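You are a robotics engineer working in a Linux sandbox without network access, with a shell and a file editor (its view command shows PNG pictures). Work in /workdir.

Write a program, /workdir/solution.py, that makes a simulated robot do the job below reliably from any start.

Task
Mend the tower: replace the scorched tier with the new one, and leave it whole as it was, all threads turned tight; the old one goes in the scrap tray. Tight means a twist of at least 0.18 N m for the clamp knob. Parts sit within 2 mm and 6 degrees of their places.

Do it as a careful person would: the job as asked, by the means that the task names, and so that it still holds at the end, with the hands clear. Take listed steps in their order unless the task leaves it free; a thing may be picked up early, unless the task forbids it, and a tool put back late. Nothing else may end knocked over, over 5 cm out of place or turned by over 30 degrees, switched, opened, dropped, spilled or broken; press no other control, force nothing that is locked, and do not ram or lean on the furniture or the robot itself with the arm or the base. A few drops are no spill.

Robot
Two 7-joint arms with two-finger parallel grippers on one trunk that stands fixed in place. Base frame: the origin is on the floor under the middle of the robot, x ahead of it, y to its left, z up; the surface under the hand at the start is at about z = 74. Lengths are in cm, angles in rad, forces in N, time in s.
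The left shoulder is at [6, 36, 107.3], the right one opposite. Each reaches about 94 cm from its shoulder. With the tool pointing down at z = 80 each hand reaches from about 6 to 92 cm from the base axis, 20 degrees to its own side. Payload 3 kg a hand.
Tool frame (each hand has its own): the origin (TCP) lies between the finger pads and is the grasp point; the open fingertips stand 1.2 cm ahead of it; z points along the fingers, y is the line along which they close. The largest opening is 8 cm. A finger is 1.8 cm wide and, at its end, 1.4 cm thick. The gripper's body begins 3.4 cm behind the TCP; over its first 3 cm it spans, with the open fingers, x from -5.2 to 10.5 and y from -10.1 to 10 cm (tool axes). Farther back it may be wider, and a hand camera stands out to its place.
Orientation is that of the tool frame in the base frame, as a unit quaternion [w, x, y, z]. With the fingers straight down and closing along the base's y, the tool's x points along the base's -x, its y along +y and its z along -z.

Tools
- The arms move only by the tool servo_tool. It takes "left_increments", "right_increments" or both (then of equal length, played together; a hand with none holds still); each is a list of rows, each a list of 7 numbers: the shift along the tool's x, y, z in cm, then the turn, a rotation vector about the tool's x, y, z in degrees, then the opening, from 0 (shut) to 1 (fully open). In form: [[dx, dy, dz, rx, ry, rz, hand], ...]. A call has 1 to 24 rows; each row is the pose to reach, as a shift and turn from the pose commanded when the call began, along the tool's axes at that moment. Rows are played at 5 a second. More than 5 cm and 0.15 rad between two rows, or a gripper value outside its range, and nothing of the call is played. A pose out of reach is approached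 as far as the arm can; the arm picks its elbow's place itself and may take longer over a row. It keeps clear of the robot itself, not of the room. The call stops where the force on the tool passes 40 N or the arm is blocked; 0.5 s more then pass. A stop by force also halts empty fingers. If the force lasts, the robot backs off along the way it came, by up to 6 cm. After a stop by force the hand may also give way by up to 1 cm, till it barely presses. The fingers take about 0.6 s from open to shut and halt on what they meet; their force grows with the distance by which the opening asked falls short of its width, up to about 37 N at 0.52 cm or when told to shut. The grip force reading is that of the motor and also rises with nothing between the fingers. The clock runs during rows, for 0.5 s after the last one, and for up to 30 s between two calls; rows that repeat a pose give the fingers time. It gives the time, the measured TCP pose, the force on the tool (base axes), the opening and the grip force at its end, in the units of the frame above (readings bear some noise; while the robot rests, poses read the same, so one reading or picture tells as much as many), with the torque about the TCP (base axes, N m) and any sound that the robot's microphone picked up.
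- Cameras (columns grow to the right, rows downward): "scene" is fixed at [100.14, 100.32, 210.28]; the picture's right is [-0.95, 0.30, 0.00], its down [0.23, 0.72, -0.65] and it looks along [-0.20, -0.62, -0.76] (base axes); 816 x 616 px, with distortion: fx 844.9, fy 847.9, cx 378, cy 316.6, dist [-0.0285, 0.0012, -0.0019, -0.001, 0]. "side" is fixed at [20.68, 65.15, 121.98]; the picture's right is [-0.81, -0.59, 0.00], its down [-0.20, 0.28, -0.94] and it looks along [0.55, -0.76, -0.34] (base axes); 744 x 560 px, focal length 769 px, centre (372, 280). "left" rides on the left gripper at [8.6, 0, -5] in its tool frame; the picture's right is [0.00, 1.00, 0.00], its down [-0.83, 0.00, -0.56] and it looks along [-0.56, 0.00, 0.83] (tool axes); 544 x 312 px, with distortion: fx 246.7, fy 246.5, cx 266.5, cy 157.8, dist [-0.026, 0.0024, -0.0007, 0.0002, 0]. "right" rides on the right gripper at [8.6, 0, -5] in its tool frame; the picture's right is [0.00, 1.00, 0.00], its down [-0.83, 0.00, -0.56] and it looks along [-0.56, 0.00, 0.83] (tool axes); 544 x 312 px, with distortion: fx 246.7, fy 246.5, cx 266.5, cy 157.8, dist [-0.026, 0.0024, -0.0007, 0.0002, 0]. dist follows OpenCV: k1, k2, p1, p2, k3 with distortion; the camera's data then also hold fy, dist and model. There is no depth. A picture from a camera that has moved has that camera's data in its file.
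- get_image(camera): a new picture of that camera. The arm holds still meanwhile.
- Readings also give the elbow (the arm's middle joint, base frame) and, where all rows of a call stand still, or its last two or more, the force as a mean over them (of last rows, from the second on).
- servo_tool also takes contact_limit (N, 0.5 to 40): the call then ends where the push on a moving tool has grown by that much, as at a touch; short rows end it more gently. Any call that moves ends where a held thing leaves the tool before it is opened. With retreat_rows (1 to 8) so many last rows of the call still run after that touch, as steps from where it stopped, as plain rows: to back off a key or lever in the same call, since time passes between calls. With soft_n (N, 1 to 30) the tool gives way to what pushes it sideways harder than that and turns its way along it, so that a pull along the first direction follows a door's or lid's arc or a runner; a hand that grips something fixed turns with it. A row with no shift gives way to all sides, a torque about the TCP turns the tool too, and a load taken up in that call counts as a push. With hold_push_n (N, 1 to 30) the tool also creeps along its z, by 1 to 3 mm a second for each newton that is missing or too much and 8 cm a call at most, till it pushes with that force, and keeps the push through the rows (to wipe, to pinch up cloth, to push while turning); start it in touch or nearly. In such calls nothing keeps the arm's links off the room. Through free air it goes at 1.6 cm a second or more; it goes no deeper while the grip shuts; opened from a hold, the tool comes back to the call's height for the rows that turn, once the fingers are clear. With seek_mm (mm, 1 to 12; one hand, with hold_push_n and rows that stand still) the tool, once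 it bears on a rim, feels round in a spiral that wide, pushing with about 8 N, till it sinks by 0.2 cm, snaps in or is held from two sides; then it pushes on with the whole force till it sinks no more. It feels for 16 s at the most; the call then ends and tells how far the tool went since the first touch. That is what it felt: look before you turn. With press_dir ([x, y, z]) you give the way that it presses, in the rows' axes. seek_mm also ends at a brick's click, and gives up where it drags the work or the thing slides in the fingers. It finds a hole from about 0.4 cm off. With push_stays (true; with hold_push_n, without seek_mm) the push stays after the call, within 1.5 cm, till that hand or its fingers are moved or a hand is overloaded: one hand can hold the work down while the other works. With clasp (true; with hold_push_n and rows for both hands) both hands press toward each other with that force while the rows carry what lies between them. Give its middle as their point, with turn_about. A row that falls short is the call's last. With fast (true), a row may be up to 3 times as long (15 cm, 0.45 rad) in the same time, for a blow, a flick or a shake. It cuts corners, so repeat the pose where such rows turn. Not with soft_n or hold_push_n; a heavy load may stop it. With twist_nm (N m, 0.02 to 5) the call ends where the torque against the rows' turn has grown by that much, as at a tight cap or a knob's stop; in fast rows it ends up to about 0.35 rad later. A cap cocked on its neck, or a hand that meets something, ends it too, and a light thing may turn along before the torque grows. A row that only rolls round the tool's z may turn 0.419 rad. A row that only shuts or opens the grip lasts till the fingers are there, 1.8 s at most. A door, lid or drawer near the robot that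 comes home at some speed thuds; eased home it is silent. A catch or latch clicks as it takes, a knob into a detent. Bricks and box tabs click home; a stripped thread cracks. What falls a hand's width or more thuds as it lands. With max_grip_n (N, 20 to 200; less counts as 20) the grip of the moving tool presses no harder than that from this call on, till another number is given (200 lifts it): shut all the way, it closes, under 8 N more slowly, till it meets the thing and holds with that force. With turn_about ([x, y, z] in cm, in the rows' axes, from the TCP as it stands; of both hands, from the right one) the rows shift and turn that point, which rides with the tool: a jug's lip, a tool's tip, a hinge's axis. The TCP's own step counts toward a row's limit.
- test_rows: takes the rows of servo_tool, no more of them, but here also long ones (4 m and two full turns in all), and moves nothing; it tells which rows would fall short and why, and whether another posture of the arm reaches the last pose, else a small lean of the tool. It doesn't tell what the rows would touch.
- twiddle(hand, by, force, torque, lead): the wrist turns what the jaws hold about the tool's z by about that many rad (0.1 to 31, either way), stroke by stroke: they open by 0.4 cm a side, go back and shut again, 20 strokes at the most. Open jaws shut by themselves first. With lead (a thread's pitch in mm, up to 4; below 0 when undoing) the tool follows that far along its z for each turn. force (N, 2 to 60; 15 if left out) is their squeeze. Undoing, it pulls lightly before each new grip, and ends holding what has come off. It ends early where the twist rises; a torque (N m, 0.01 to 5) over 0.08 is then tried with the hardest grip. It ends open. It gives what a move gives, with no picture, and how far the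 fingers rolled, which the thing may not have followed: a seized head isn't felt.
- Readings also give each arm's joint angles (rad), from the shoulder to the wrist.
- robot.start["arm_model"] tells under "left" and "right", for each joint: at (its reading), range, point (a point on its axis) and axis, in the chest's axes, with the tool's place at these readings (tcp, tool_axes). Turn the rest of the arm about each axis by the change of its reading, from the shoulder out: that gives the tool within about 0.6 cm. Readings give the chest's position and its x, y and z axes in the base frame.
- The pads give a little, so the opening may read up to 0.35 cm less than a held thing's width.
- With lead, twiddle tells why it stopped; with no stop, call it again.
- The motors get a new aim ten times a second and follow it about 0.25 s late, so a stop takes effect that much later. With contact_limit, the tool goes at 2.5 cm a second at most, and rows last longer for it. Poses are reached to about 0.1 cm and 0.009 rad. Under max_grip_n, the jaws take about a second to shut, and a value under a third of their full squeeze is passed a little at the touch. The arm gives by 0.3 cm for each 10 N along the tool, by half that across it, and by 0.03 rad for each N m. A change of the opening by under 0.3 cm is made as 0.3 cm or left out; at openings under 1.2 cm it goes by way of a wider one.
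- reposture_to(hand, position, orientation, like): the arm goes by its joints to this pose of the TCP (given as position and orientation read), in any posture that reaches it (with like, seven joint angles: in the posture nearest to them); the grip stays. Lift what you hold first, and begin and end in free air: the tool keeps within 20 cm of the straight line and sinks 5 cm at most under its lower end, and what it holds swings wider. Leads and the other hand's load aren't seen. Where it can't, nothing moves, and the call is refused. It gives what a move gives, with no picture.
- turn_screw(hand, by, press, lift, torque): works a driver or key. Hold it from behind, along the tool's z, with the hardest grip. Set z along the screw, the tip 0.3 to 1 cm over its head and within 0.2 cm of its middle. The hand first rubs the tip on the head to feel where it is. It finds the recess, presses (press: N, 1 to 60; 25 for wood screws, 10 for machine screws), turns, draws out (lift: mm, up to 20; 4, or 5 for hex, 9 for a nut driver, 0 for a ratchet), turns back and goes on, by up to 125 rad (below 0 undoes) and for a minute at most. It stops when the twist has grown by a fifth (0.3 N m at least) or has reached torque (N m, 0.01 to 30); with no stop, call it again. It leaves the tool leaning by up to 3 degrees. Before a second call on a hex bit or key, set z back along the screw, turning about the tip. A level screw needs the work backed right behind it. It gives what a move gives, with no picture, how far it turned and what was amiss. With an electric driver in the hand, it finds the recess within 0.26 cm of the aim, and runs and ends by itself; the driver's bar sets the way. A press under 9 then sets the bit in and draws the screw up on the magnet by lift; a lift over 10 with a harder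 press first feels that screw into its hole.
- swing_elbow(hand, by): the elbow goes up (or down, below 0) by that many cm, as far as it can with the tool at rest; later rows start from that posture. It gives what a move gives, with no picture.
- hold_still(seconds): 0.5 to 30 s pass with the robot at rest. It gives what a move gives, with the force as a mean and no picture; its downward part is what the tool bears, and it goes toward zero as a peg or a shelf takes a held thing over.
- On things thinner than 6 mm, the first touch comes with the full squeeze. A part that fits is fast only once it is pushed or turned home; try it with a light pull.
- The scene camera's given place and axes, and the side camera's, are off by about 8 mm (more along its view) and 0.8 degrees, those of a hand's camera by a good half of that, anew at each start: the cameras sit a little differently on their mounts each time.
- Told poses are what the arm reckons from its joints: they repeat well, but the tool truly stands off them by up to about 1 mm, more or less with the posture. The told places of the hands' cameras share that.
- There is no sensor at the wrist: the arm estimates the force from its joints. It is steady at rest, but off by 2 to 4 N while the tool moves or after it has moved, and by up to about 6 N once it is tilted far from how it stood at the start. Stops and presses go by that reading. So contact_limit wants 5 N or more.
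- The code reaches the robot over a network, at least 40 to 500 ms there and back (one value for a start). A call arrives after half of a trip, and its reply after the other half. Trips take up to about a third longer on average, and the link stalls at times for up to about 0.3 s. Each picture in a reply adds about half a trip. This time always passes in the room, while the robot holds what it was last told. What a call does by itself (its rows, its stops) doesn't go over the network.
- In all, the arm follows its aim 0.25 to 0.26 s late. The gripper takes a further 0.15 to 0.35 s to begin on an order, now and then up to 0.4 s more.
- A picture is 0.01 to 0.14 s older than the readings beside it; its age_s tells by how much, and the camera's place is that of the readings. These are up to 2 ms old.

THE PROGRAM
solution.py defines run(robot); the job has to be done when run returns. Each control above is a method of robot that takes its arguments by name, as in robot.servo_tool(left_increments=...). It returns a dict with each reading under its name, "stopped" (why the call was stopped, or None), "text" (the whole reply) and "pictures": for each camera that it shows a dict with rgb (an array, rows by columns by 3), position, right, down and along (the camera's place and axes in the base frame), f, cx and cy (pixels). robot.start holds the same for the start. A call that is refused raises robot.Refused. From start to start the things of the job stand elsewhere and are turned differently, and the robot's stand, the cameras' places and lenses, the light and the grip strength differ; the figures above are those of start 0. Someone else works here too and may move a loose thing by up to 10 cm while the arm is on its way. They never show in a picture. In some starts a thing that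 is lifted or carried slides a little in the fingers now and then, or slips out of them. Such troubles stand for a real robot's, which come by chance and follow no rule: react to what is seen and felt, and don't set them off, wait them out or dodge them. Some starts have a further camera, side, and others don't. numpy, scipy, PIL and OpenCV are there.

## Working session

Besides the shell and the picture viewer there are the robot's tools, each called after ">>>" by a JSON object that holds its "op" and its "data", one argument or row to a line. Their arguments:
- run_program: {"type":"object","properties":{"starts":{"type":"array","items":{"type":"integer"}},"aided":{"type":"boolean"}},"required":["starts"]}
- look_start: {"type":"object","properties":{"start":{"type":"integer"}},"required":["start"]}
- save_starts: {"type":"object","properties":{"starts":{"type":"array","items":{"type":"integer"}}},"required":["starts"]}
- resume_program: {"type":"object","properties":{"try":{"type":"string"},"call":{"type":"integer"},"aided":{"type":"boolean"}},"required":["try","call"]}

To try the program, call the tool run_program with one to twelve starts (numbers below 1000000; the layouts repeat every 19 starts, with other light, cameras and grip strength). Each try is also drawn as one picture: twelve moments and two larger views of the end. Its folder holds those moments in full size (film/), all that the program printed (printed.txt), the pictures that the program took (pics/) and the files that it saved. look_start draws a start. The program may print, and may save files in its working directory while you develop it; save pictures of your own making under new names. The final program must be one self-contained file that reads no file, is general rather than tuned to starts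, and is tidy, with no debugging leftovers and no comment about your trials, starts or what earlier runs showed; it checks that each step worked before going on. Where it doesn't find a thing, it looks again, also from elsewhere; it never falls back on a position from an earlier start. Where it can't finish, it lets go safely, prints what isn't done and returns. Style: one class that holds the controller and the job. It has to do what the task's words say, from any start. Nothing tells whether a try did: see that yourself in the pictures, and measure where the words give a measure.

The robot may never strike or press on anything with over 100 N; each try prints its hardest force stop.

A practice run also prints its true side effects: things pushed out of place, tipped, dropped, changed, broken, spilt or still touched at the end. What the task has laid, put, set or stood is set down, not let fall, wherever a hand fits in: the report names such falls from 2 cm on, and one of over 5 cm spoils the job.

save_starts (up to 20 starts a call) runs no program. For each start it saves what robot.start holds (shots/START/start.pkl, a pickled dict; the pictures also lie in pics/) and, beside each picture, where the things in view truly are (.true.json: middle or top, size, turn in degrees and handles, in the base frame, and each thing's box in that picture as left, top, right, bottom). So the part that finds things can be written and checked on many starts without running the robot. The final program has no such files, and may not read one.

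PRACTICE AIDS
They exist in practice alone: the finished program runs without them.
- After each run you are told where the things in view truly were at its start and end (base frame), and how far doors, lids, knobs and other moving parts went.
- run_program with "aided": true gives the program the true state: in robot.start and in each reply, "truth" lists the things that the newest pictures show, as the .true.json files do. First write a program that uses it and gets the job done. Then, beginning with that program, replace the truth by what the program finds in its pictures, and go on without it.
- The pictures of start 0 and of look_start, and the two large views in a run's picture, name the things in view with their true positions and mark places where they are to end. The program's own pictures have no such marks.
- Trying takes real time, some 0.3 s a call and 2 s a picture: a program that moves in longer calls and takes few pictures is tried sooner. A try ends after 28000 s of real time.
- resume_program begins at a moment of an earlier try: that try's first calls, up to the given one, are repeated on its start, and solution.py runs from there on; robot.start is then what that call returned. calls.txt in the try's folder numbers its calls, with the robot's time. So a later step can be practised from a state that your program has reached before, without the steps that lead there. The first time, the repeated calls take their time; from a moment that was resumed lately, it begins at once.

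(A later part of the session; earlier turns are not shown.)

```bash
cd /workdir && cat src/a_geom.py src/b_eye.py
```

```text
"""Mend the socket tower: swap the scorched tier for the new one and clamp the tower again.

Lengths are in cm. A hand's stance is (x, y, z, heading, pitch), the angles in degrees: the
fingers point along the heading, pitched down from level, and close along a level line.
"""
from functools import lru_cache
from itertools import product
from types import SimpleNamespace

import cv2
import numpy as np
from scipy import ndimage
from scipy.spatial import ConvexHull
from scipy.spatial.transform import Rotation

TABLE = 74.0
UP = np.array([0.0, 0.0, 1.0])
GRID = np.stack(np.meshgrid(np.arange(36.0, 96), np.arange(-42.0, 40), TABLE, indexing="ij"), -1)[:, :, 0]

# How far each part raises the one that sits on it.
RISE = {"foot": 2.0, "scorched": 3.6, "new": 3.6, "socket": 3.6, "charger": 2.4, "lid": 1.3,
        "knob": 2.4, "tray": 2.4, "leaflet": 26.5}
MENDED = ("foot", "new", "socket", "charger", "lid", "knob")
ROD_TIP = 14.0
THREAD = 0.6
BOSS = 0.5

MAT, ORANGE, BLUE, GREY, DARK, WHITE, GOLD, BLACK, RED, BURNT, PRINT, UNKNOWN = range(12)


def frame(position=(0, 0, 0), turn=(0, 0, 0)):
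    """A 4 x 4 pose from a position and a rotation vector in degrees."""
    pose = np.eye(4)
    pose[:3, :3] = Rotation.from_rotvec(turn, degrees=True).as_matrix()
    pose[:3, 3] = position
    return pose


def apply(pose, points):
    return points @ pose[:3, :3].T + pose[:3, 3]


def unit(vectors):
    return vectors / np.maximum(np.linalg.norm(vectors, axis=-1, keepdims=True), 1e-9)


def height_of(parts):
    return sum(RISE[name] for name in parts)


def outline(half, radius, z=0.0):
    """The corners of a level, rounded rectangle."""
    angles = (np.arange(4)[:, None] + np.linspace(0, 1, 5)) * np.pi / 2
    centres = np.array([[1, 1], [-1, 1], [-1, -1], [1, -1]]) * (np.asarray(half) - radius)
    xy = centres[:, None] + radius * np.stack([np.cos(angles), np.sin(angles)], -1)
    return np.c_[xy.reshape(-1, 2), np.full(20, z)]


def prism(half, radius, low, high, chamfer=0.0):
    return np.r_[outline(half, radius, low), outline(half, radius, high - chamfer),
                 outline(np.asarray(half) - chamfer, radius - chamfer, high)]


def box(xs, ys, zs):
    return np.array(list(product(xs, ys, zs)), float)


def shapes_of(name):
    """A part's convex solids (corners, paint) and flat marks (pose, half size, radius, paint)."""
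    rise = RISE[name]
    if name == "tray":
        return [(np.r_[outline((6.8, 5.3), 0.7), outline((7.5, 6.0), 1.4, rise)], RED)], []
    if name == "leaflet":
        sheet = np.r_[box((0, 0.3), (-21, 21), [0]), box((14.2, 14.5), (-21, 21), [rise])]
        return [(sheet, PRINT), (box((0.3, 19.3), (-21, 21), (0, 0.1)), UNKNOWN)], []
    if name == "knob":
        return [(prism(0.92, 0.92, 0, 1.25), WHITE), (prism(1.48, 1.48, 1.25, rise, 0.2), WHITE)], []
    if name == "lid":
        return [(prism(2.7, 0.7, 0, rise, 0.27), DARK)], [(frame(rise * UP), 0.55, 0.55, BLACK)]
    boss = (prism(1.91, 0.4, rise, rise + BOSS, 0.1), DARK)
    if name == "foot":
        return [(prism(6.0, 1.95, 0, 1.5, 0.3), DARK), (prism(2.7, 0.7, 1.5, rise, 0.1), DARK), boss,
                (prism(0.3, 0.3, rise, ROD_TIP), UNKNOWN)], []
    top = frame((rise + BOSS) * UP)
    marks = [(top, 0.52, 0.52, BLACK)]
    for quarter in range(4):
        side = frame(turn=90 * quarter * UP)
        face = side @ frame((2.7, 0, 0), (0, 90, 0))
        marks.append((side @ top @ frame((1.19, 0, 0)), 0.23, 0.23, GOLD))
        if name == "charger":
            marks += [(face @ frame((-1.08, y, 0)), (0.23, 0.6), 0.05, BLUE) for y in (-0.89, 0.89)]
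        else:
            marks.append((face @ frame((-1.72, 0, 0)), (1.37, 1.65), 0.5, BURNT if name == "scorched" else WHITE))
    paint = {"socket": BLUE, "charger": GREY}.get(name, ORANGE)
    return [(prism(2.7, 0.7, 0, rise, 0.1), paint), boss], marks


def spread(start, end, spacing):
    """Points spread evenly along a line, none at its ends."""
    count = max(1, round(np.linalg.norm(end - start) / spacing))
    return start + (np.arange(count)[:, None] + 0.5) / count * (end - start)


def make_model(solids, marks=()):
    """What the eye needs of a shape: its faces' planes, points on its edges and on its skin."""
    model = SimpleNamespace(solids=[], marks=[], pieces=[corners for corners, _ in solids])
    model.corners = np.vstack(model.pieces)
    edges, triangles, normals, owners = [], [], [], []

    for corners, paint in solids:
        hull = ConvexHull(corners)
        centre = (corners.min(0) + corners.max(0)) / 2
        model.solids.append((np.unique(hull.equations.round(5), axis=0), paint, centre,
                             np.linalg.norm(corners - centre, axis=1).max()))
        for i, (simplex, neighbours) in enumerate(zip(hull.simplices, hull.neighbors)):
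            triangles.append(corners[simplex])
            normals.append(hull.equations[i, :3])
            owners.append(shaded(paint, hull.equations[i, 2]))
            for k, j in enumerate(neighbours):
                if j > i and hull.equations[i, :3] @ hull.equations[j, :3] < 0.999:
                    start, end = corners[np.delete(simplex, k)]
                    edges += [np.r_[point, unit(end - start), hull.equations[[i, j], :3].ravel()]
                              for point in spread(start, end, 0.35)]
    for pose, half, radius, paint in marks:
        core, rim = np.r_[np.broadcast_to(half, 2) - radius, 0], outline(half, radius)[np.arange(20) % 5 % 2 == 0]
        model.marks.append((np.linalg.inv(pose), core[:2], radius, paint))
        for start, end in zip(rim, np.roll(rim, 1, 0)):
            for point in spread(start, end, 0.35) if np.linalg.norm(end - start) > 1e-6 else ():
                inner = np.clip(point, -core, core)
                edges.append(np.r_[apply(pose, inner + radius * unit(point - inner)),
                                   pose[:3, :3] @ unit(end - start), pose[:3, 2], -pose[:3, 2]])
    model.edges = np.array(edges)

    rng, triangles = np.random.default_rng(0), np.array(triangles)
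    area = np.linalg.norm(np.cross(*(triangles[:, 1:] - triangles[:, :1]).transpose(1, 0, 2)), axis=1)
    picks = rng.choice(len(area), 1200, p=area / area.sum())
    points = np.einsum("nk,nkd->nd", rng.dirichlet(np.ones(3), len(picks)), triangles[picks])
    normals, paints = np.array(normals)[picks], paint_marks(model, points, np.array(owners)[picks])
    bare = paints != UNKNOWN
    for planes, *_ in model.solids:
        bare &= ((points + 0.05 * normals) @ planes[:, :3].T + planes[:, 3]).max(1) > 0
    model.skin = points[bare], normals[bare], paints[bare]
    model.centre = (model.corners.min(0) + model.corners.max(0)) / 2
    model.radius = np.linalg.norm(model.corners - model.centre, axis=1).max()
    return model


def shaded(paint, upward):
    """The steep faces of dark parts look black."""
    return np.where((paint == DARK) & (np.abs(upward) < 0.5), BLACK, paint)


def paint_marks(model, points, paints):
    for inverse, core, radius, paint in model.marks:
        local = apply(inverse, points)
        outside = np.linalg.norm(np.maximum(np.abs(local[:, :2]) - core, 0), axis=1)
        paints = np.where((np.abs(local[:, 2]) < 0.02) & (outside < radius), paint, paints)
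    return paints


@lru_cache(maxsize=None)
def model_of(parts):
    """The model of these parts, stacked from the bottom up."""
    solids, marks, level = [], [], 0.0
    for name in parts:
        own_solids, own_marks = shapes_of(name)
        solids += [(corners + level * UP, paint) for corners, paint in own_solids]
        marks += [(frame(level * UP) @ pose, *rest) for pose, *rest in own_marks]
        level += RISE[name]
    return make_model(solids, marks)


@lru_cache(maxsize=None)
def finger_model():
    """The finger on the tool's +y side, with its pad at y = 0."""
    shank = np.r_[box((-1.1, 1.1), (0.5, 1.6), [-0.3]), box((-1.2, 1.2), (0.6, 2.9), [-3.4])]
    return make_model([(box((-1.0, 1.0), (0.0, 1.55), (-0.8, 1.3)), UNKNOWN), (shank, UNKNOWN)])


def cast(scene, origin, rays):
    """How far each ray goes among the (model, pose) pairs, and the paint that it meets."""
    depths, paints = np.full(len(rays), np.inf), np.full(len(rays), MAT)
    for model, pose in scene:
        start, ways = apply(np.linalg.inv(pose), origin), rays @ pose[:3, :3]
        met = np.zeros(len(rays), bool)
        for planes, paint, centre, radius in model.solids:
            near = np.flatnonzero(np.linalg.norm(np.cross(ways, centre - start), axis=1) < radius)
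            slope = ways[near] @ planes[:, :3].T + 1e-12
            reach = -(planes[:, :3] @ start + planes[:, 3]) / slope
            entries = np.where(slope < 0, reach, -np.inf)
            enter, leave = entries.max(1), np.where(slope > 0, reach, np.inf).min(1)
            hit = (enter > 0) & (enter < leave) & (enter < depths[near])
            depths[near[hit]], met[near[hit]] = enter[hit], True
            paints[near[hit]] = shaded(paint, planes[entries[hit].argmax(1), 2])
        paints[met] = paint_marks(model, start + ways[met] * depths[met, None], paints[met])
    return depths, paints


def project(view, points):
    """Pixels of points in the base frame; far outside the picture for those behind the lens."""
    local = (points - view.pose[:3, 3]) @ view.pose[:3, :3]
    depth = np.maximum(local[..., 2], 1e-3)
    x, y = np.clip(local[..., 0] / depth, -2, 2), np.clip(local[..., 1] / depth, -2, 2)
    k1, k2, p1, p2, k3 = view.dist
    r = x * x + y * y
    gain = 1 + r * (k1 + r * (k2 + r * k3))
    return view.centre + view.focal * np.stack([x * gain + 2 * p1 * x * y + p2 * (r + 2 * x * x),
                                                y * gain + 2 * p2 * x * y + p1 * (r + 2 * y * y)], -1)


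def rays_through(view, pixels):
    flat = cv2.undistortPoints(((pixels - view.centre) / view.focal)[:, None], np.eye(3), view.dist)
    return unit(np.c_[flat[:, 0], np.ones(len(flat))]) @ view.pose[:3, :3].T


def sample(image, pixels):
    """The image at these pixels, a two-dimensional array of them."""
    return cv2.remap(image, pixels.astype(np.float32), None, cv2.INTER_LINEAR,
                     borderMode=cv2.BORDER_REPLICATE)


# Each paint's brightness, redness and blueness against the mat's, and how much they vary.
TONES = np.array([[0.00, 0.03, 0.01, 0.50, 0.12, 0.06],
                  [0.15, 1.05, -0.55, 0.55, 0.25, 0.35],
                  [0.15, -0.15, 0.55, 0.50, 0.35, 0.17],
                  [0.35, 0.38, 0.15, 0.35, 0.09, 0.08],
                  [-0.25, 0.42, 0.15, 0.35, 0.09, 0.07],
                  [0.75, 0.43, 0.10, 0.35, 0.08, 0.08],
                  [0.55, 0.52, -0.35, 0.35, 0.12, 0.25],
                  [-0.90, 0.45, 0.12, 0.60, 0.20, 0.15],
                  [0.00, 1.45, 0.04, 0.45, 0.22, 0.10],
                  [0.00, 0.55, -0.05, 0.90, 0.18, 0.22],
                  [0.65, 0.45, 0.08, 0.70, 0.10, 0.10]], np.float32)
RESTING = (5.0, 5.0, 0.01, 0.03, 0.03, 30.0)


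def make_view(picture, mount, doubt, blinds):
    """A picture with its camera, corrected by the mount's error, and how like each paint it is."""
    told = frame(picture["position"])
    told[:3, :3] = Rotation.from_matrix(np.c_[picture["right"], picture["down"], picture["along"]]).as_matrix()
    rgb = picture["rgb"].astype(np.float32)
    view = SimpleNamespace(pose=told @ mount, doubt=doubt, blinds=blinds, rgb=rgb, size=np.array(rgb.shape[1::-1]),
                           dist=np.array(picture.get("dist", np.zeros(5)), float),
                           centre=np.array([picture["cx"], picture["cy"]]),
                           focal=np.array([picture["f"], picture.get("fy", picture["f"])]))
    logs = np.log(cv2.GaussianBlur(rgb, (0, 0), 0.6) + 10)
    tone = np.dstack([logs.mean(2), logs[..., 0] - logs[..., 1], logs[..., 2] - logs[..., 1]])
    green = (tone[..., 1] < min(np.percentile(tone[..., 1], 10) + 0.28, -0.15)) & (tone[..., 2] < 0)
    probes = project(view, GRID[::4, ::4].reshape(-1, 3))
    columns, rows = probes[in_picture(view, probes)].astype(int).T
    mat = tone[rows, columns][green[rows, columns]]
    tone -= np.median(mat if len(mat) > 8 else tone[green] if green.any() else tone[0], axis=0)
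    distance = (((tone[:, :, None] - TONES[:, :3]) / TONES[:, 3:]) ** 2).sum(3)
    view.like = np.ascontiguousarray(1 / (1 + (distance / 5) ** 2).transpose(2, 0, 1))
    return view


def in_picture(view, pixels, border=2):
    return ((pixels > border) & (pixels < view.size - 1 - border)).all(-1)


def visible_edges(view, model, pose, others):
    """The model's edge points between two paints, their normals in the picture and those paints."""
    eye, turn = view.pose[:3, 3], pose[:3, :3].T
    points = apply(pose, model.edges[:, :3])
    pixels = project(view, points)
    facing = np.einsum("nkd,nd->nk", model.edges[:, 6:].reshape(-1, 2, 3) @ turn, points - eye)
    keep = np.flatnonzero(in_picture(view, pixels, 4) & (facing.min(1) < 0))
    if not len(keep):
        return np.zeros((0, 3)), np.zeros((0, 2)), np.zeros((0, 2), int)
    points, pixels = points[keep], pixels[keep]
    normals = unit(project(view, points + 0.01 * model.edges[keep, 3:6] @ turn) - pixels)[:, ::-1] * (1, -1)
    beside = pixels[:, None] + np.array([-2.0, -0.1, 0.1, 2.0])[:, None] * normals[:, None]
    depths, paints = cast([(model, pose), *others, *view.blinds], eye, rays_through(view, beside.reshape(-1, 2)))
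    depths, paints = depths.reshape(-1, 4), paints.reshape(-1, 4)
    good = ((paints[:, 0] == paints[:, 1]) & (paints[:, 1] != paints[:, 2]) & (paints[:, 2] == paints[:, 3])
            & (paints != UNKNOWN).all(1)
            & (np.abs(depths[:, 1:3].min(1) - np.linalg.norm(points - eye, axis=1)) < 0.25))
    return model.edges[keep[good], :3], normals[good], paints[good, 1:3]


def match_edges(view, pixels, normals, paints, reach):
    """How far along its normal each edge lies in the picture, and how well the paints fit there."""
    steps = np.arange(-reach - 2.5, reach + 2.6, 0.5)
    lines = pixels[:, None] + steps[:, None] * normals[:, None]
    tangents = normals[:, None, ::-1] * (1, -1)
    colours = sum(sample(view.rgb, lines + k * tangents) for k in (-1, 0, 1)) / 3
    slope = np.linalg.norm(ndimage.gaussian_filter1d(colours, 1.4, axis=1, order=1), axis=2)
    like, rows = np.array([sample(layer, lines) for layer in view.like]), np.arange(len(pixels))
    fitting = np.sqrt(like[paints[:, 0], rows, :-10] * like[paints[:, 1], rows, 10:])
    before, here, after = slope[:, 4:-6], slope[:, 5:-5], slope[:, 6:-4]
    worth = fitting * here / (here + 4) * (here >= before) * (here > after)
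    best = np.argmax(worth / (1 + (steps[5:-5] / reach) ** 2), axis=1)
    shift = (before - after) / np.minimum(2 * (before + after - 2 * here), -1e-6)
    return steps[5 + best] + 0.5 * np.clip(shift[rows, best], -0.5, 0.5), worth[rows, best]


def fit(views, model, pose, others=(), slack=RESTING, axes=np.eye(3), span=0.8):
    """Pull the model's edges onto those in the views, from up to span away.

    slack is how far the pose may be off along and about the axes. Gives the pose and its likely
    error, the error of the camera's mount, the number of edge points in sight and the share of
    them that the pictures bear out.
    """
    slack = np.r_[slack, np.full(6, views[0].doubt)]
    pivot = frame(apply(pose, model.centre))
    pivot[:3, :3] = axes
    local, change = np.linalg.inv(pivot) @ pose, np.zeros(12)
    distance = np.linalg.norm(pivot[:3, 3] - views[0].pose[:3, 3])

    def moved(by):
        mount = frame(by[6:9], by[9:])
        return (pivot @ frame(by[:3], by[3:6]) @ local, mount,
                [SimpleNamespace(**{**vars(view), "pose": view.pose @ mount}) for view in views])

    def positions(by):
        place, _, cameras = moved(by)
        return np.concatenate([(project(view, apply(place, points)) * normals).sum(1)
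                               for view, (points, normals, _) in zip(cameras, edges)])

    for reach in np.geomspace(np.clip(span * views[0].focal[0] / distance, 6, 40), 2, 5).round():
        place, mount, cameras = moved(change)
        edges = [visible_edges(view, model, place, others) for view in cameras]
        found = [match_edges(view, project(view, apply(place, points)), normals, paints, reach)
                 for view, (points, normals, paints) in zip(cameras, edges) if len(points)]
        if not found:
            return SimpleNamespace(pose=pose, error=np.inf, mount=np.eye(4), count=0, support=0.0)
        misses, worth = np.concatenate(found, axis=1)
        start = positions(change)
        slopes = np.array([positions(change + nudge) - start for nudge in 1e-3 * np.eye(12)]).T * 1e3
        step = np.zeros(12)
        for scale in np.linspace(reach / 2, reach / 4, 5):
            weights = worth / (1 + ((misses - slopes @ step) / scale) ** 2) ** 2 / max(1, reach / 6) ** 2
            covariance = np.linalg.inv((slopes.T * weights) @ slopes + np.diag(slack ** -2))
            step = covariance @ ((slopes.T * weights) @ misses - change / slack ** 2)
        change += step
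    place, mount, _ = moved(change)
    borne = (np.abs(misses - slopes @ step) < max(1.0, 15 / distance)) & (worth > 0.15)
    error = 2 * np.sqrt(covariance[0, 0] + covariance[1, 1]) + 0.002 * distance
    return SimpleNamespace(pose=place, error=error, mount=mount, count=len(borne), support=borne.mean())


def halo(corners):
    """Points just outside a shape, with the side from which the mat is seen at each of them."""
    angles = np.radians(np.arange(0, 360, 15))
    ways, points, normals = np.c_[np.cos(angles), np.sin(angles), 0 * angles], [], []
    for level, outward in ((corners[:, 2].min(), 1), (corners[:, 2].max(), -1)):
        rim = corners[np.abs(corners[:, 2] - level) < 1.0]
        centre = np.r_[rim[:, :2].mean(0), level]
        spans = (((rim - centre) @ ways.T).max(0) + 0.7) / np.maximum(ways @ ways.T, 1e-6)
        points.append(centre + ways * spans.min(1)[:, None])
        normals.append(outward * ways + 0.3 * UP)
    return np.vstack(points), np.vstack(normals)


def likeness(view, layers, clear, model, pose, places):
    """How well the paints fit the model, posed so and shifted to each place, with mat round it."""
    points, normals, paints = (values[:200] for values in model.skin)
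    ring, sides = halo(apply(pose, model.corners))
    spots = places[:, None] + np.r_[apply(pose, points), ring]
    pixels = project(view, spots)
    facing = np.maximum((unit(view.pose[:3, 3] - spots) * np.r_[normals @ pose[:3, :3].T, sides]).sum(2), 0)
    seen = in_picture(view, pixels) * sample(clear, pixels) * facing
    paints, scores, total = np.r_[paints, np.full(len(ring), MAT)], 0.0, 0.0
    for paint in np.unique(paints):
        own = paints == paint
        weight = seen[:, own].sum(1) + 1e-6
        like = (sample(layers[paint], pixels[:, own]) * seen[:, own]).sum(1) / weight
        scores += np.sqrt(weight) * np.log((like + 0.05) / 0.4)
        total += np.sqrt(facing[:, own].sum(1))
    return scores / total


def search(view, model, poses, places, others, count=3):
    """Fits of the model from the likeliest of these poses, each shifted to any of these places."""
    clear = np.ones(view.like.shape[1:], np.float32)
    for blind, place in [*view.blinds, *others]:
        for corners in blind.pieces:
            if ((apply(place, corners) - view.pose[:3, 3]) @ view.pose[:3, 2]).min() > 0:
                cv2.fillConvexPoly(clear, cv2.convexHull(project(view, apply(place, corners)).astype(np.int32)), 0)
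    places = places[in_picture(view, project(view, places + apply(poses[0], model.centre)), -10)]
    if not len(places):
        return []
    size = int(np.clip(200 / (view.pose[2, 3] - TABLE), 3, 13)) | 1
    soft = [cv2.blur(layer, (3, 3)) for layer in view.like]
    wide = [cv2.dilate(layer, np.ones((size, size))) for layer in soft]
    wide[MAT], wide[RED], wide[PRINT] = soft[MAT], soft[RED], soft[PRINT]
    scores = np.max([likeness(view, wide, clear, model, pose, places) for pose in poses[::3]], axis=0)
    nearby, fits = box(np.linspace(-1.2, 1.2, 7), np.linspace(-1.2, 1.2, 7), [0]), []
    while len(fits) < count and scores.max() > 0:
        place = places[scores.argmax()]
        scores[np.linalg.norm(places - place, axis=1) < 3] = -1
        fine = np.array([likeness(view, soft, clear, model, pose, place + nearby) for pose in poses])
        k, spot = np.unravel_index(fine.argmax(), fine.shape)
        fits.append(fit([view], model, frame(place + nearby[spot]) @ poses[k], others))
    return fits
```

```bash
cd /workdir && cat src/c_plan.py; cat devtail.py; cat build.sh mk.sh lg.sh
```

```text
CELL, MAP_CORNER, MAP_SHAPE = 0.5, np.array([-10.0, -70.0]), (280, 280)
SPOTS = box(np.arange(46.0, 82, 3), np.arange(-33.0, 34, 3), [TABLE])
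HEADINGS = np.arange(0.0, 360, 15)
ELBOW_LIMIT = -39.0
# The outline of the open hand, its camera and the wrist, in the tool's frame.
HAND = np.vstack([box((-1, 1), (-5.5, 5.5), [1.3]), box([0], (-6.5, 6.5), [-1.8]),
                  box((-1.9, 1.9), np.linspace(-10, 10, 7), (-3.4, -7, -10.5)),
                  box([-5.2], (-1.6, 1.6), (-4.4, -8.2)), box([9.6], (-1.2, 1.2), [-4.9]),
                  box([11.2], (-1.2, 1.2), [-6.9]), box([6], [0], [-7]), box((-2, 2), [9], [-13]),
                  *(outline(4.6, 4.6, z)[::5] for z in (-11, -15, -19, -27)),
                  *(outline(4.6, 4.6, z)[2::5] for z in (-11, -15, -23))])


def wrap(angle, period=360):
    return (angle + period / 2) % period - period / 2


def yaw_of(pose):
    """The heading of a part's faces, whichever way up it lies."""
    axis = pose[:3, np.argmin(np.abs(pose[2, :2]) - (0.5, 0))]
    return np.degrees(np.arctan2(axis[1], axis[0]))


def pose_of(stances):
    heading, pitch = np.radians(stances[..., 3]), np.radians(stances[..., 4])
    ahead = np.stack([np.cos(heading), np.sin(heading), 0 * heading], -1)
    x = ahead * np.sin(pitch)[..., None] + UP * np.cos(pitch)[..., None]
    z = ahead * np.cos(pitch)[..., None] - UP * np.sin(pitch)[..., None]
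    poses = np.zeros((*heading.shape, 4, 4))
    poses[..., :3, :], poses[..., 3, 3] = np.stack([x, np.cross(z, x), z, stances[..., :3]], -1), 1
    return poses


def stance_of(pose):
    angles = np.arctan2([pose[0, 1], -pose[2, 2]], [-pose[1, 1], pose[2, 0]])
    return np.r_[pose[:3, 3], np.degrees(angles)]


def shifted(stances, back=0.0, up=0.0):
    """The stances drawn back along the fingers, and raised."""
    shift = up * UP - back * pose_of(stances)[..., :3, 2]
    return np.concatenate([stances[..., :3] + shift, stances[..., 3:]], -1)


def grasp_stances(parts, grasp, points, headings):
    """The stances that hold these parts, standing at each point, from each heading."""
    pitch, height = grasp
    short = 0.0 if pitch > 45 else 1.0 if len(parts) == 1 else 1.3
    stances = np.zeros((len(points), len(headings), 5)) + (0, 0, height, 0, pitch)
    stances[..., :3] += points[:, None]
    stances[..., :2] -= short * np.c_[np.cos(np.radians(headings)), np.sin(np.radians(headings))]
    stances[..., 3] = headings
    return stances


def grasps_for(parts, on_rod):
    """The grasps (pitch, height over the underside) that suit these parts, with their drawbacks."""
    if parts == ("knob",):
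        return {(90, 2.0): 0.0} if on_rod else {(90, 2.0): 0.0, (105, 2.0): 2.0, (75, 2.0): 2.0}
    if parts[0] in ("lid", "charger"):
        height = 1.4 if parts[0] == "lid" else 2.1
        return {(90, height): 0.0, (105, height + 0.2): 1.0, (75, height + 0.2): 1.0}
    if len(parts) > 1:
        return {(30, 2.7): 0.0}
    return {(30, 2.7): 0.0, (40, 2.9): 1.0, **({} if on_rod else {(90, 2.7): 0.0, (110, 2.7): 0.5, (70, 2.7): 0.5})}


def posture(hand, poses):
    """How strained the arm is at these poses, its last joint's angle and points under its forearm."""
    along = poses[..., :3, 2]
    wrist = flange = poses[..., :3, 3] - 20.7 * along
    for _ in range(4):
        reach, out = np.linalg.norm(wrist - hand.shoulder, axis=-1), unit(wrist - hand.shoulder)
        bow = np.arccos(np.clip((reach ** 2 + 39.3 ** 2 - 32.7 ** 2) / (2 * 39.3 * reach), -1, 1)) + 0.21
        forearm = out * np.cos(bow)[..., None] + unit(out * out[..., 2:] - UP) * np.sin(bow)[..., None]
        hinge = unit(np.cross(forearm, along))
        crank = np.cross(along, hinge)
        wrist = flange - 8.8 * crank
    bend = np.degrees(np.arccos(np.clip((forearm * along).sum(-1), -1, 1)))
    twist = np.degrees(np.arccos(np.clip((hinge * unit(np.cross(UP, out))).sum(-1), -1, 1)))
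    roll = np.degrees(np.arctan2(-(crank * poses[..., :3, 1]).sum(-1), -(crank * poses[..., :3, 0]).sum(-1)))
    roll = wrap(hand.side * roll + 45) - 45
    excess = np.maximum([(reach - 63) / 8.7, (32 - reach) / 8, (bend - 110) / 45, (twist - 100) / 50,
                         (np.abs(roll + 45) - 125) / 32], 0)
    strain = np.where(excess.max(0) > 1, np.inf, 4 * (excess ** 3).sum(0) + np.clip((32 - bend) / 6, 0, 3))
    arm = wrist[..., None, :] - np.array([[0], [0], [0], [10], [20]]) * forearm[..., None, :]
    return strain, roll, arm + np.array([[0, 0, -6.5], [5, 0, -4], [-5, 0, -4], [0, 0, -7], [0, 0, -8]])


def forward(hand, angles):
    """The tool's pose, and each joint's point and axis, at these joint angles."""
    pose, step, points, axes = np.eye(4), np.eye(4), [], []
    turns = Rotation.from_rotvec(hand.axes * (angles - hand.zero)[:, None]).as_matrix()
    for point, axis, turn in zip(hand.points, hand.axes, turns):
        points.append(apply(pose, point))
        axes.append(pose[:3, :3] @ axis)
        step[:3] = np.c_[turn, point - turn @ point]
        pose = pose @ step
    return pose @ hand.tool, np.array(points), np.array(axes)


def solve(hand, start, goal, skew=None):
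    """The joint angles that reach a pose close by, as the arm would choose them or with this third angle.

    Gives None where that takes a leap, a joint to its end or the elbow toward the wall.
    """
    angles, free, elbow = start.copy(), np.ones(7), None
    if skew is not None:
        angles[2], free[2] = skew, 0
    for _ in range(8):
        pose, points, axes = forward(hand, angles)
        miss = np.r_[(goal[:3, 3] - pose[:3, 3]) / 30, Rotation.from_matrix(goal[:3, :3] @ pose[:3, :3].T).as_rotvec()]
        elbow = points[3, 1] if elbow is None else elbow
        if np.abs(miss).max() < 0.003:
            room = [np.abs(hand.ranges - values[:, None]).min(1) for values in (start, angles)]
            sound = (np.abs(angles - start).max() < 0.5 and points[3, 1] > min(ELBOW_LIMIT, elbow - 0.01)
                     and ((angles > hand.ranges[:, 0]) & (angles < hand.ranges[:, 1])
                          & (room[1] > np.minimum(room[0] - 1e-3, 0.1))).all())
            return angles if sound else None
        slopes = np.c_[np.cross(axes, pose[:3, 3] - points) / 30, axes].T * free
        angles = angles + slopes.T @ np.linalg.solve(slopes @ slopes.T + 3e-4 * np.eye(6), miss)
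    return None


def reposed(hand, angles, skew):
    """Joint angles for the same pose with the third near this skew, as far as the tool stays put on the way."""
    start, pose = angles, forward(hand, angles)[0]
    for third in np.linspace(angles[2], skew, 5)[1:]:
        better = solve(hand, angles, pose, third)
        if better is None or np.abs(forward(hand, (start + better) / 2)[0] - pose).max() > 0.7:
            break
        angles = better
    return angles


def legs(hand, stances, free=True):
    """The stances in legs, each with the posture to take up first; none if the arm cannot follow them.

    In free air the elbow is set right whenever it has strayed, or would come to be in the way.
    """
    angles, found = hand.angles, [(None, [])]
    for pose, stance in zip(pose_of(stances), stances):
        skews = (None,) if not free else (0, None, 0.4, -0.4) if abs(angles[2]) > 0.4 else (None, 0, 0.4, -0.4)
        for skew in skews:
            before = angles if skew is None else reposed(hand, angles, skew)
            if (skew is None or abs(before[2] - angles[2]) > 0.15) and (after := solve(hand, before, pose)) is not None:
                break
        else:
            return []
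        if skew is not None:
            found.append((before, []))
        found[-1][1].append(stance)
        angles = after
    return found


def middle_heading(hand, points, pitch=90):
    """The heading in the middle of those that the wrist can turn through at these points."""
    way = points[..., :2] - hand.shoulder[:2]
    return np.degrees(np.arctan2(way[..., 1], way[..., 0])) + 180 - hand.side * 0.75 * (min(pitch, 90) - 30)


def cells_of(points):
    return np.clip(((points[..., :2] - MAP_CORNER) / CELL).round().astype(np.int32), 0, np.array(MAP_SHAPE) - 1)


def terrain(piles, margin):
    """A map of how high things reach on the table, each grown by the margin."""
    heights = np.full(MAP_SHAPE, TABLE, np.float32)
    for pile in piles:
        for corners in model_of(pile.parts).pieces if pile.parts != ("leaflet",) else ():
            corners, layer = apply(pile.pose, corners), np.zeros(MAP_SHAPE, np.float32)
            cv2.fillConvexPoly(layer, cv2.convexHull(cells_of(corners)[:, ::-1].copy()), corners[:, 2].max() + margin / 2)
            heights = np.maximum(heights, layer)
    size = 2 * round(margin / CELL) + 1
    heights = cv2.dilate(heights, cv2.getStructuringElement(cv2.MORPH_ELLIPSE, (size, size)))
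    cells = np.dstack([*np.indices(MAP_SHAPE) * CELL + MAP_CORNER[:, None, None], 0 * heights])
    for pile in piles:
        if pile.parts == ("leaflet",):
            x, y, _ = apply(np.linalg.inv(pile.pose), cells).transpose(2, 0, 1) + margin - 0.8
            heights = np.maximum(heights, TABLE + np.clip(1.86 * x, 0, 28) * (y > -22 - 3 * pile.error))
    # The work place ends at a wall on the right and at the neighbour's things on the left.
    return np.maximum(heights, np.select([cells[..., 1] < -47 + margin, cells[..., 1] > 48 - margin], [200, TABLE + 8]))


def hand_points(poses, extra=np.zeros((0, 3))):
    return np.r_[HAND, extra] @ poses[..., :3, :3].swapaxes(-1, -2) + poses[..., None, :3, 3]


def ground(heights, points):
    cells = cells_of(points)
    return heights[cells[..., 0], cells[..., 1]]


def effort(hand, stances, maps, lift=0.0):
    """What speaks against coming in along the fingers to these stances, and lifting from there."""
    poses = pose_of(stances)
    cost, _, arm = posture(hand, poses)
    cost = np.maximum(cost, posture(hand, pose_of(shifted(stances, up=lift)))[0])
    good, crowding = np.isfinite(cost), 0.0
    points = np.concatenate([hand_points(poses[good]), arm[good]], -2)
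    for back in (0, 3.5, 7, 10.5):
        swept = points - back * poses[good][:, None, :3, 2]
        for heights, weight in zip(maps, (40.0, 1.5, 0.3)):
            floor = ground(heights, swept)
            crowding = np.maximum(crowding, weight * np.minimum((floor - swept[..., 2]).max(-1), 4))
    cost[good] += np.where(crowding < 30, crowding, np.inf)
    return cost


def routes(hand, start, goal, heights, load_points):
    """Paths of stances from the start to the goal over the terrain, the best first."""
    found, carrying = [], len(load_points) > 0
    for winding, plumb, tuck in product((0, -360, 360), (0, 1, 2)[:1 if carrying else 3], (0, 9, -9)):
        change = goal - start
        change[3] = wrap(change[3]) + winding
        if abs(change[3]) > 330:
            continue
        length = np.linalg.norm(change[:2]) + 0.3 * np.abs(change[3:]).sum() + 15 * plumb + abs(tuck)
        t = np.linspace(0, 1, int(length / 1.5) + 3)
        middle, path = np.clip(np.minimum(t, 1 - t) / 0.25, 0, 1), start + t[:, None] * change
        if plumb:
            path[:, 3] = start[3] + np.clip(0.5 + plumb * (t - 0.5), 0, 1) * change[3]
            path[:, 4] += middle * (90 - path[:, 4])
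        path[:, :2] += tuck * middle[:, None] * unit(hand.shoulder[:2] - path[:, :2])
        if carrying:
            path[:, 2] = min(start[2], goal[2])
        points = hand_points(pose_of(path), load_points)
        run = np.r_[0, np.linalg.norm(np.diff(points[:, :, :2], axis=0), axis=2).max(1).cumsum()]
        floor = np.maximum(ground(heights, points), TABLE + 1.5)
        if not carrying:
            floor[np.minimum(run, run[-1] - run) > 6] += 2
            floor[np.minimum(run, run[-1] - run) > 9] = floor[np.minimum(run, run[-1] - run) > 9].clip(TABLE + 17)
        need = path[:, 2] + np.maximum((floor - points[..., 2]).max(1), 0)
        need[[0, -1]] = np.maximum(need[[0, -1]], (start[2], goal[2]))
        path[:, 2] = (ndimage.maximum_filter1d(need, 3) - 1.2 * np.abs(run[:, None] - run)).max(1)
        path = np.vstack([start, path, start + change])
        strain = posture(hand, pose_of(path[2:-2]))[0]
        if path[:, 2].max() < 140:
            found.append((length + 5 * strain.clip(0, 40).max() + 100 * np.isinf(strain).mean(), path))
    return [path for _, path in sorted(found, key=lambda item: item[0])]


def resample(path, shift, turn):
    """Stances along the path, no more than shift cm and turn degrees apart, easing in and out."""
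    steps = np.diff(path, axis=0)
    sizes = np.maximum(np.linalg.norm(steps[:, :3], axis=1) / shift, np.linalg.norm(steps[:, 3:], axis=1) / turn)
    marks = np.r_[0, np.cumsum(sizes + 1e-9)]
    paces = np.ones(int(marks[-1]) + 2) if marks[-1] > 2 else np.ones(int(np.ceil(marks[-1])))
    paces[[0, -1]] = 0.5
    stops = np.cumsum(paces) / paces.sum() * marks[-1]
    return np.stack([np.interp(stops, marks, column) for column in path.T], -1)


# ---- development only ----
import os as _os, pickle as _pk, time as _tm, traceback as _tb, sys as _sys
np.set_printoptions(precision=2, suppress=True, linewidth=200)
RESUME = None
NAMES = {"foot": "tower foot", "new": "new tier", "socket": "socket tier", "charger": "charger tier", "lid": "tower lid",
         "knob": "clamp knob", "scorched": "scorched tier", "tray": "scrap tray", "leaflet": "tower leaflet"}


class Tap:
    def __init__(self, robot, out):
        self.r, self.out, self.Refused, self.start = robot, out, robot.Refused, robot.start
        self.truth, self.t, self.n, self.np = {}, robot.start.get("time", 0), 0, 0
        self.take(robot.start)

    def log(self, *a):
        print("%5.0f" % self.t, *a, file=self.out, flush=True)

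    def take(self, rep):
        self.t = rep.get("time", self.t)
        for t in rep.get("truth") or []:
            if "centre" in t:
                old = self.truth.get(t["name"])
                if old and t["name"] in NAMES.values() and t["name"] not in getattr(self, "held", ()) and np.linalg.norm(np.subtract(old["centre"], t["centre"])) > 1.5:
                    self.log("   TRUTH", t["name"], old["centre"], "->", t["centre"], t["yaw"], t["tilt"], "hands", rep.get("left_position"), rep.get("right_position"))
                self.truth[t["name"]] = t
        return rep

    def __getattr__(self, name):
        if name == "held":
            raise AttributeError
        def call(**kw):
            rep = self.take(getattr(self.r, name)(**kw))
            self.n += 1
            h = "left" if "left_increments" in kw or "left" in (kw.get("hand"), kw.get("camera")) else "right"
            if name == "test_rows":
                if "short by" in rep["text"] or self.n < 8:
                    self.log("   test", rep["text"][:260])
            elif name != "get_image":
                opts = {k: v for k, v in kw.items() if "incre" not in k and k not in ("press_dir", "position", "orientation", "like", "hand")}
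                self.log("   #%d" % self.n, name[:5], h[0], len(kw.get(h + "_increments", [])), opts or "", rep[h + "_position"], "F", rep[h + "_ft_force"], "T%.2f" % rep[h + "_torque"][2], "o", rep[h + "_opening"],
                         "q", np.round(rep[h + "_joint angles"], 1).tolist(), "e%.0f" % rep[h + "_elbow"][1], (rep["stopped"] or "").split("): ")[-1][:60], rep.get("fingers rolled", ""))
            return rep
        return call


class Dev(Mender):
    def err(self, parts, pose):
        t = self.robot.truth.get(NAMES[parts[0]])
        if not t:
            return "%s %s y%.0f" % (parts[0], pose[:3, 3], yaw_of(pose))
        c = apply(pose, model_of(parts[:1]).centre)
        return "%s %s y%.0f" % (parts[0][:4], c - t["centre"], wrap(yaw_of(pose) - t["yaw"], 90)) + (" tilt%d" % t["tilt"] if t["tilt"] > 1 else "")

    def view(self, hand, reply=None):
        reply = reply or self.robot.get_image(camera=hand.name)
        v = super().view(hand, reply)
        self.robot.np += 1
        if SAVE:
            p = reply["pictures"][hand.name]
            _pk.dump(dict(p, mount=hand.mount, doubt=hand.doubt, tool=hand.pose, opening=hand.opening, load=hand.load, hold=getattr(hand, "hold", None),
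                          piles=[vars(p) for p in self.piles], missing=list(self.missing), truth=dict(self.robot.truth)), open("v%03d.pkl" % self.robot.np, "wb"))
        return v

    def look(self, hand):
        try:
            self.fits = []
            seen = super().look(hand)
            return seen
        finally:
            self.robot.log("  look v%03d" % self.robot.np, hand.stance.round(), "|", "; ".join(self.fits))

    def refresh(self, view, pile):
        before = pile.pose
        f = fit([view], model_of(pile.parts), pile.pose, self.scene(pile))
        ok = super().refresh(view, pile)
        if f.count >= 15 and pile.parts[0] != "leaflet":
            self.fits.append("%s n%d s%.2f e%.2f%s" % (self.err(pile.parts, pile.pose), f.count, f.support, f.error, "" if pile.pose is before else "*"))
        return ok

    def check_hold(self, hand, view):
        bare = SimpleNamespace(**{**vars(view), "blinds": view.blinds[:2]})
        f = fit([bare], model_of(hand.load), hand.pose @ hand.hold, self.scene(), HELD, hand.pose[:3, :3], 0.7)
        d, old = np.linalg.inv(hand.hold) @ np.linalg.inv(hand.pose) @ f.pose, hand.hold
        w = f.pose @ np.linalg.inv(hand.pose @ hand.hold)
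        super().check_hold(hand, view)
        self.fits.append("HOLD n%d s%.2f d%s r%s%s %s" % (f.count, f.support, (np.linalg.inv(hand.pose) @ f.pose - old)[:3, 3], (Rotation.from_matrix(w[:3, :3]).as_rotvec(degrees=True) @ hand.pose[:3, :3]).round(1),
                                                     "" if hand.hold is old else " SLID", self.err(hand.load, hand.pose @ hand.hold)))

    def identify(self, views):
        super().identify(views)
        self.robot.log(" identify", [self.err(p.parts, p.pose) + " e%.1f" % p.error for p in self.piles], "missing", self.missing)

    def calibrate(self, hand, pile):
        super().calibrate(hand, pile)
        self.robot.log(" calibrated", hand.mount[:3, 3], Rotation.from_matrix(hand.mount[:3, :3]).as_rotvec(degrees=True), self.err(pile.parts, pile.pose))

    def plan(self, parts, *a):
        r = super().plan(parts, *a)
        self.robot.log(" plan", parts, r[0][0].name, r[0][1], "from %.0f" % wrap(r[1]), "to", r[2].parts[0] if r[2] else "spot", r[3][:2], "%.0f" % wrap(r[4]))
        return r

    def play(self, hand, rows, **limits):
        self.robot.held = [NAMES[n] for n in hand.load or ()]
        return super().play(hand, rows, **limits)

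    def lower(self, hand, level):
        g = super().lower(hand, level)
        self.robot.log("  lowered gap %.2f" % g, self.err(hand.load, hand.pose @ hand.hold))
        return g

    def knob_gap(self, hand, tower):
        g = super().knob_gap(hand, tower)
        self.robot.log("  knob gap %.2f" % g, self.robot.truth.get("clamp knob", {}).get("centre"))
        return g

    def step(self):
        if SAVE:
            _pk.dump({k: v for k, v in vars(self).items() if k not in ("robot", "views")} | {"hands": self.hands}, open("s%03d.pkl" % self.robot.n, "wb")) if False else None
        self.robot.log("STEP call", self.robot.n, [(p.parts[0], len(p.parts)) for p in self.piles], "cpu %.0f real %.0f" % (_tm.process_time(), _tm.time() - self.t0))
        try:
            return super().step()
        except Mishap as m:
            self.robot.log("MISHAP", m)
            raise


SAVE = True


def run(robot):
    tap = Tap(robot, open("log.txt", "w"))
    m = Dev(tap)
    m.t0 = _tm.time()
    try:
        m.work()
    except Exception:
        tap.log(_tb.format_exc())
        print(_tb.format_exc()[-1200:])
    print("robot %.0f s, real %.0f s, calls %d" % (tap.t, _tm.time() - m.t0, tap.n))
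    return m
#!/bin/bash
# ./build.sh [dev]
cd /workdir
cat src/a_geom.py src/b_eye.py src/c_plan.py src/d_job.py > core.py
cp core.py solution.py
if [ "$1" = dev ]; then cat devtail.py >> solution.py; fi
python3 -m py_compile solution.py && wc -l solution.py
#!/bin/bash
# mk.sh "starts" seed troubles
cd /workdir; python3 - "$@" <<'PY'
import sys,subprocess,concurrent.futures as cf
st=eval('[%s]'%sys.argv[1]);seeds=eval('[%s]'%sys.argv[2]) if len(sys.argv)>2 else [0];tr=sys.argv[3:]
def f(a):
    o=subprocess.run(['python3','mock.py',str(a[0]),str(a[1])]+tr,capture_output=True,text=True);o=(o.stdout+o.stderr[-600:]).split('\n')
    seen=[];[seen.append(l.strip().replace('Trying anew: the ','')) for l in o[1:] if l.strip().replace('Trying anew: the ','') not in seen]
    return o[0]+' | '.join(seen)[-520:]
with cf.ThreadPoolExecutor(2) as ex:
    for r in ex.map(f,[(s,k) for k in seeds for s in st]): print(r,flush=True)
PY
#!/bin/bash
# lg.sh run from to [width]: log between robot times, compact
awk -v a=$2 -v b=$3 '$1>=a && $1<=b' runs/$1/log.txt | sed -E "s/ q \[[^]]*\] e-?[0-9]+//; s/\{'contact_limit': ([0-9]+)\}/c\1/; s/the force on the tool changed by as much as was asked/TOUCH/; s/; the com.*//; s/ +/ /g; s/\[ /[/g; s/servo //" | grep -v "^ *[0-9]* STEP" | cut -c1-${4:-210}
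```

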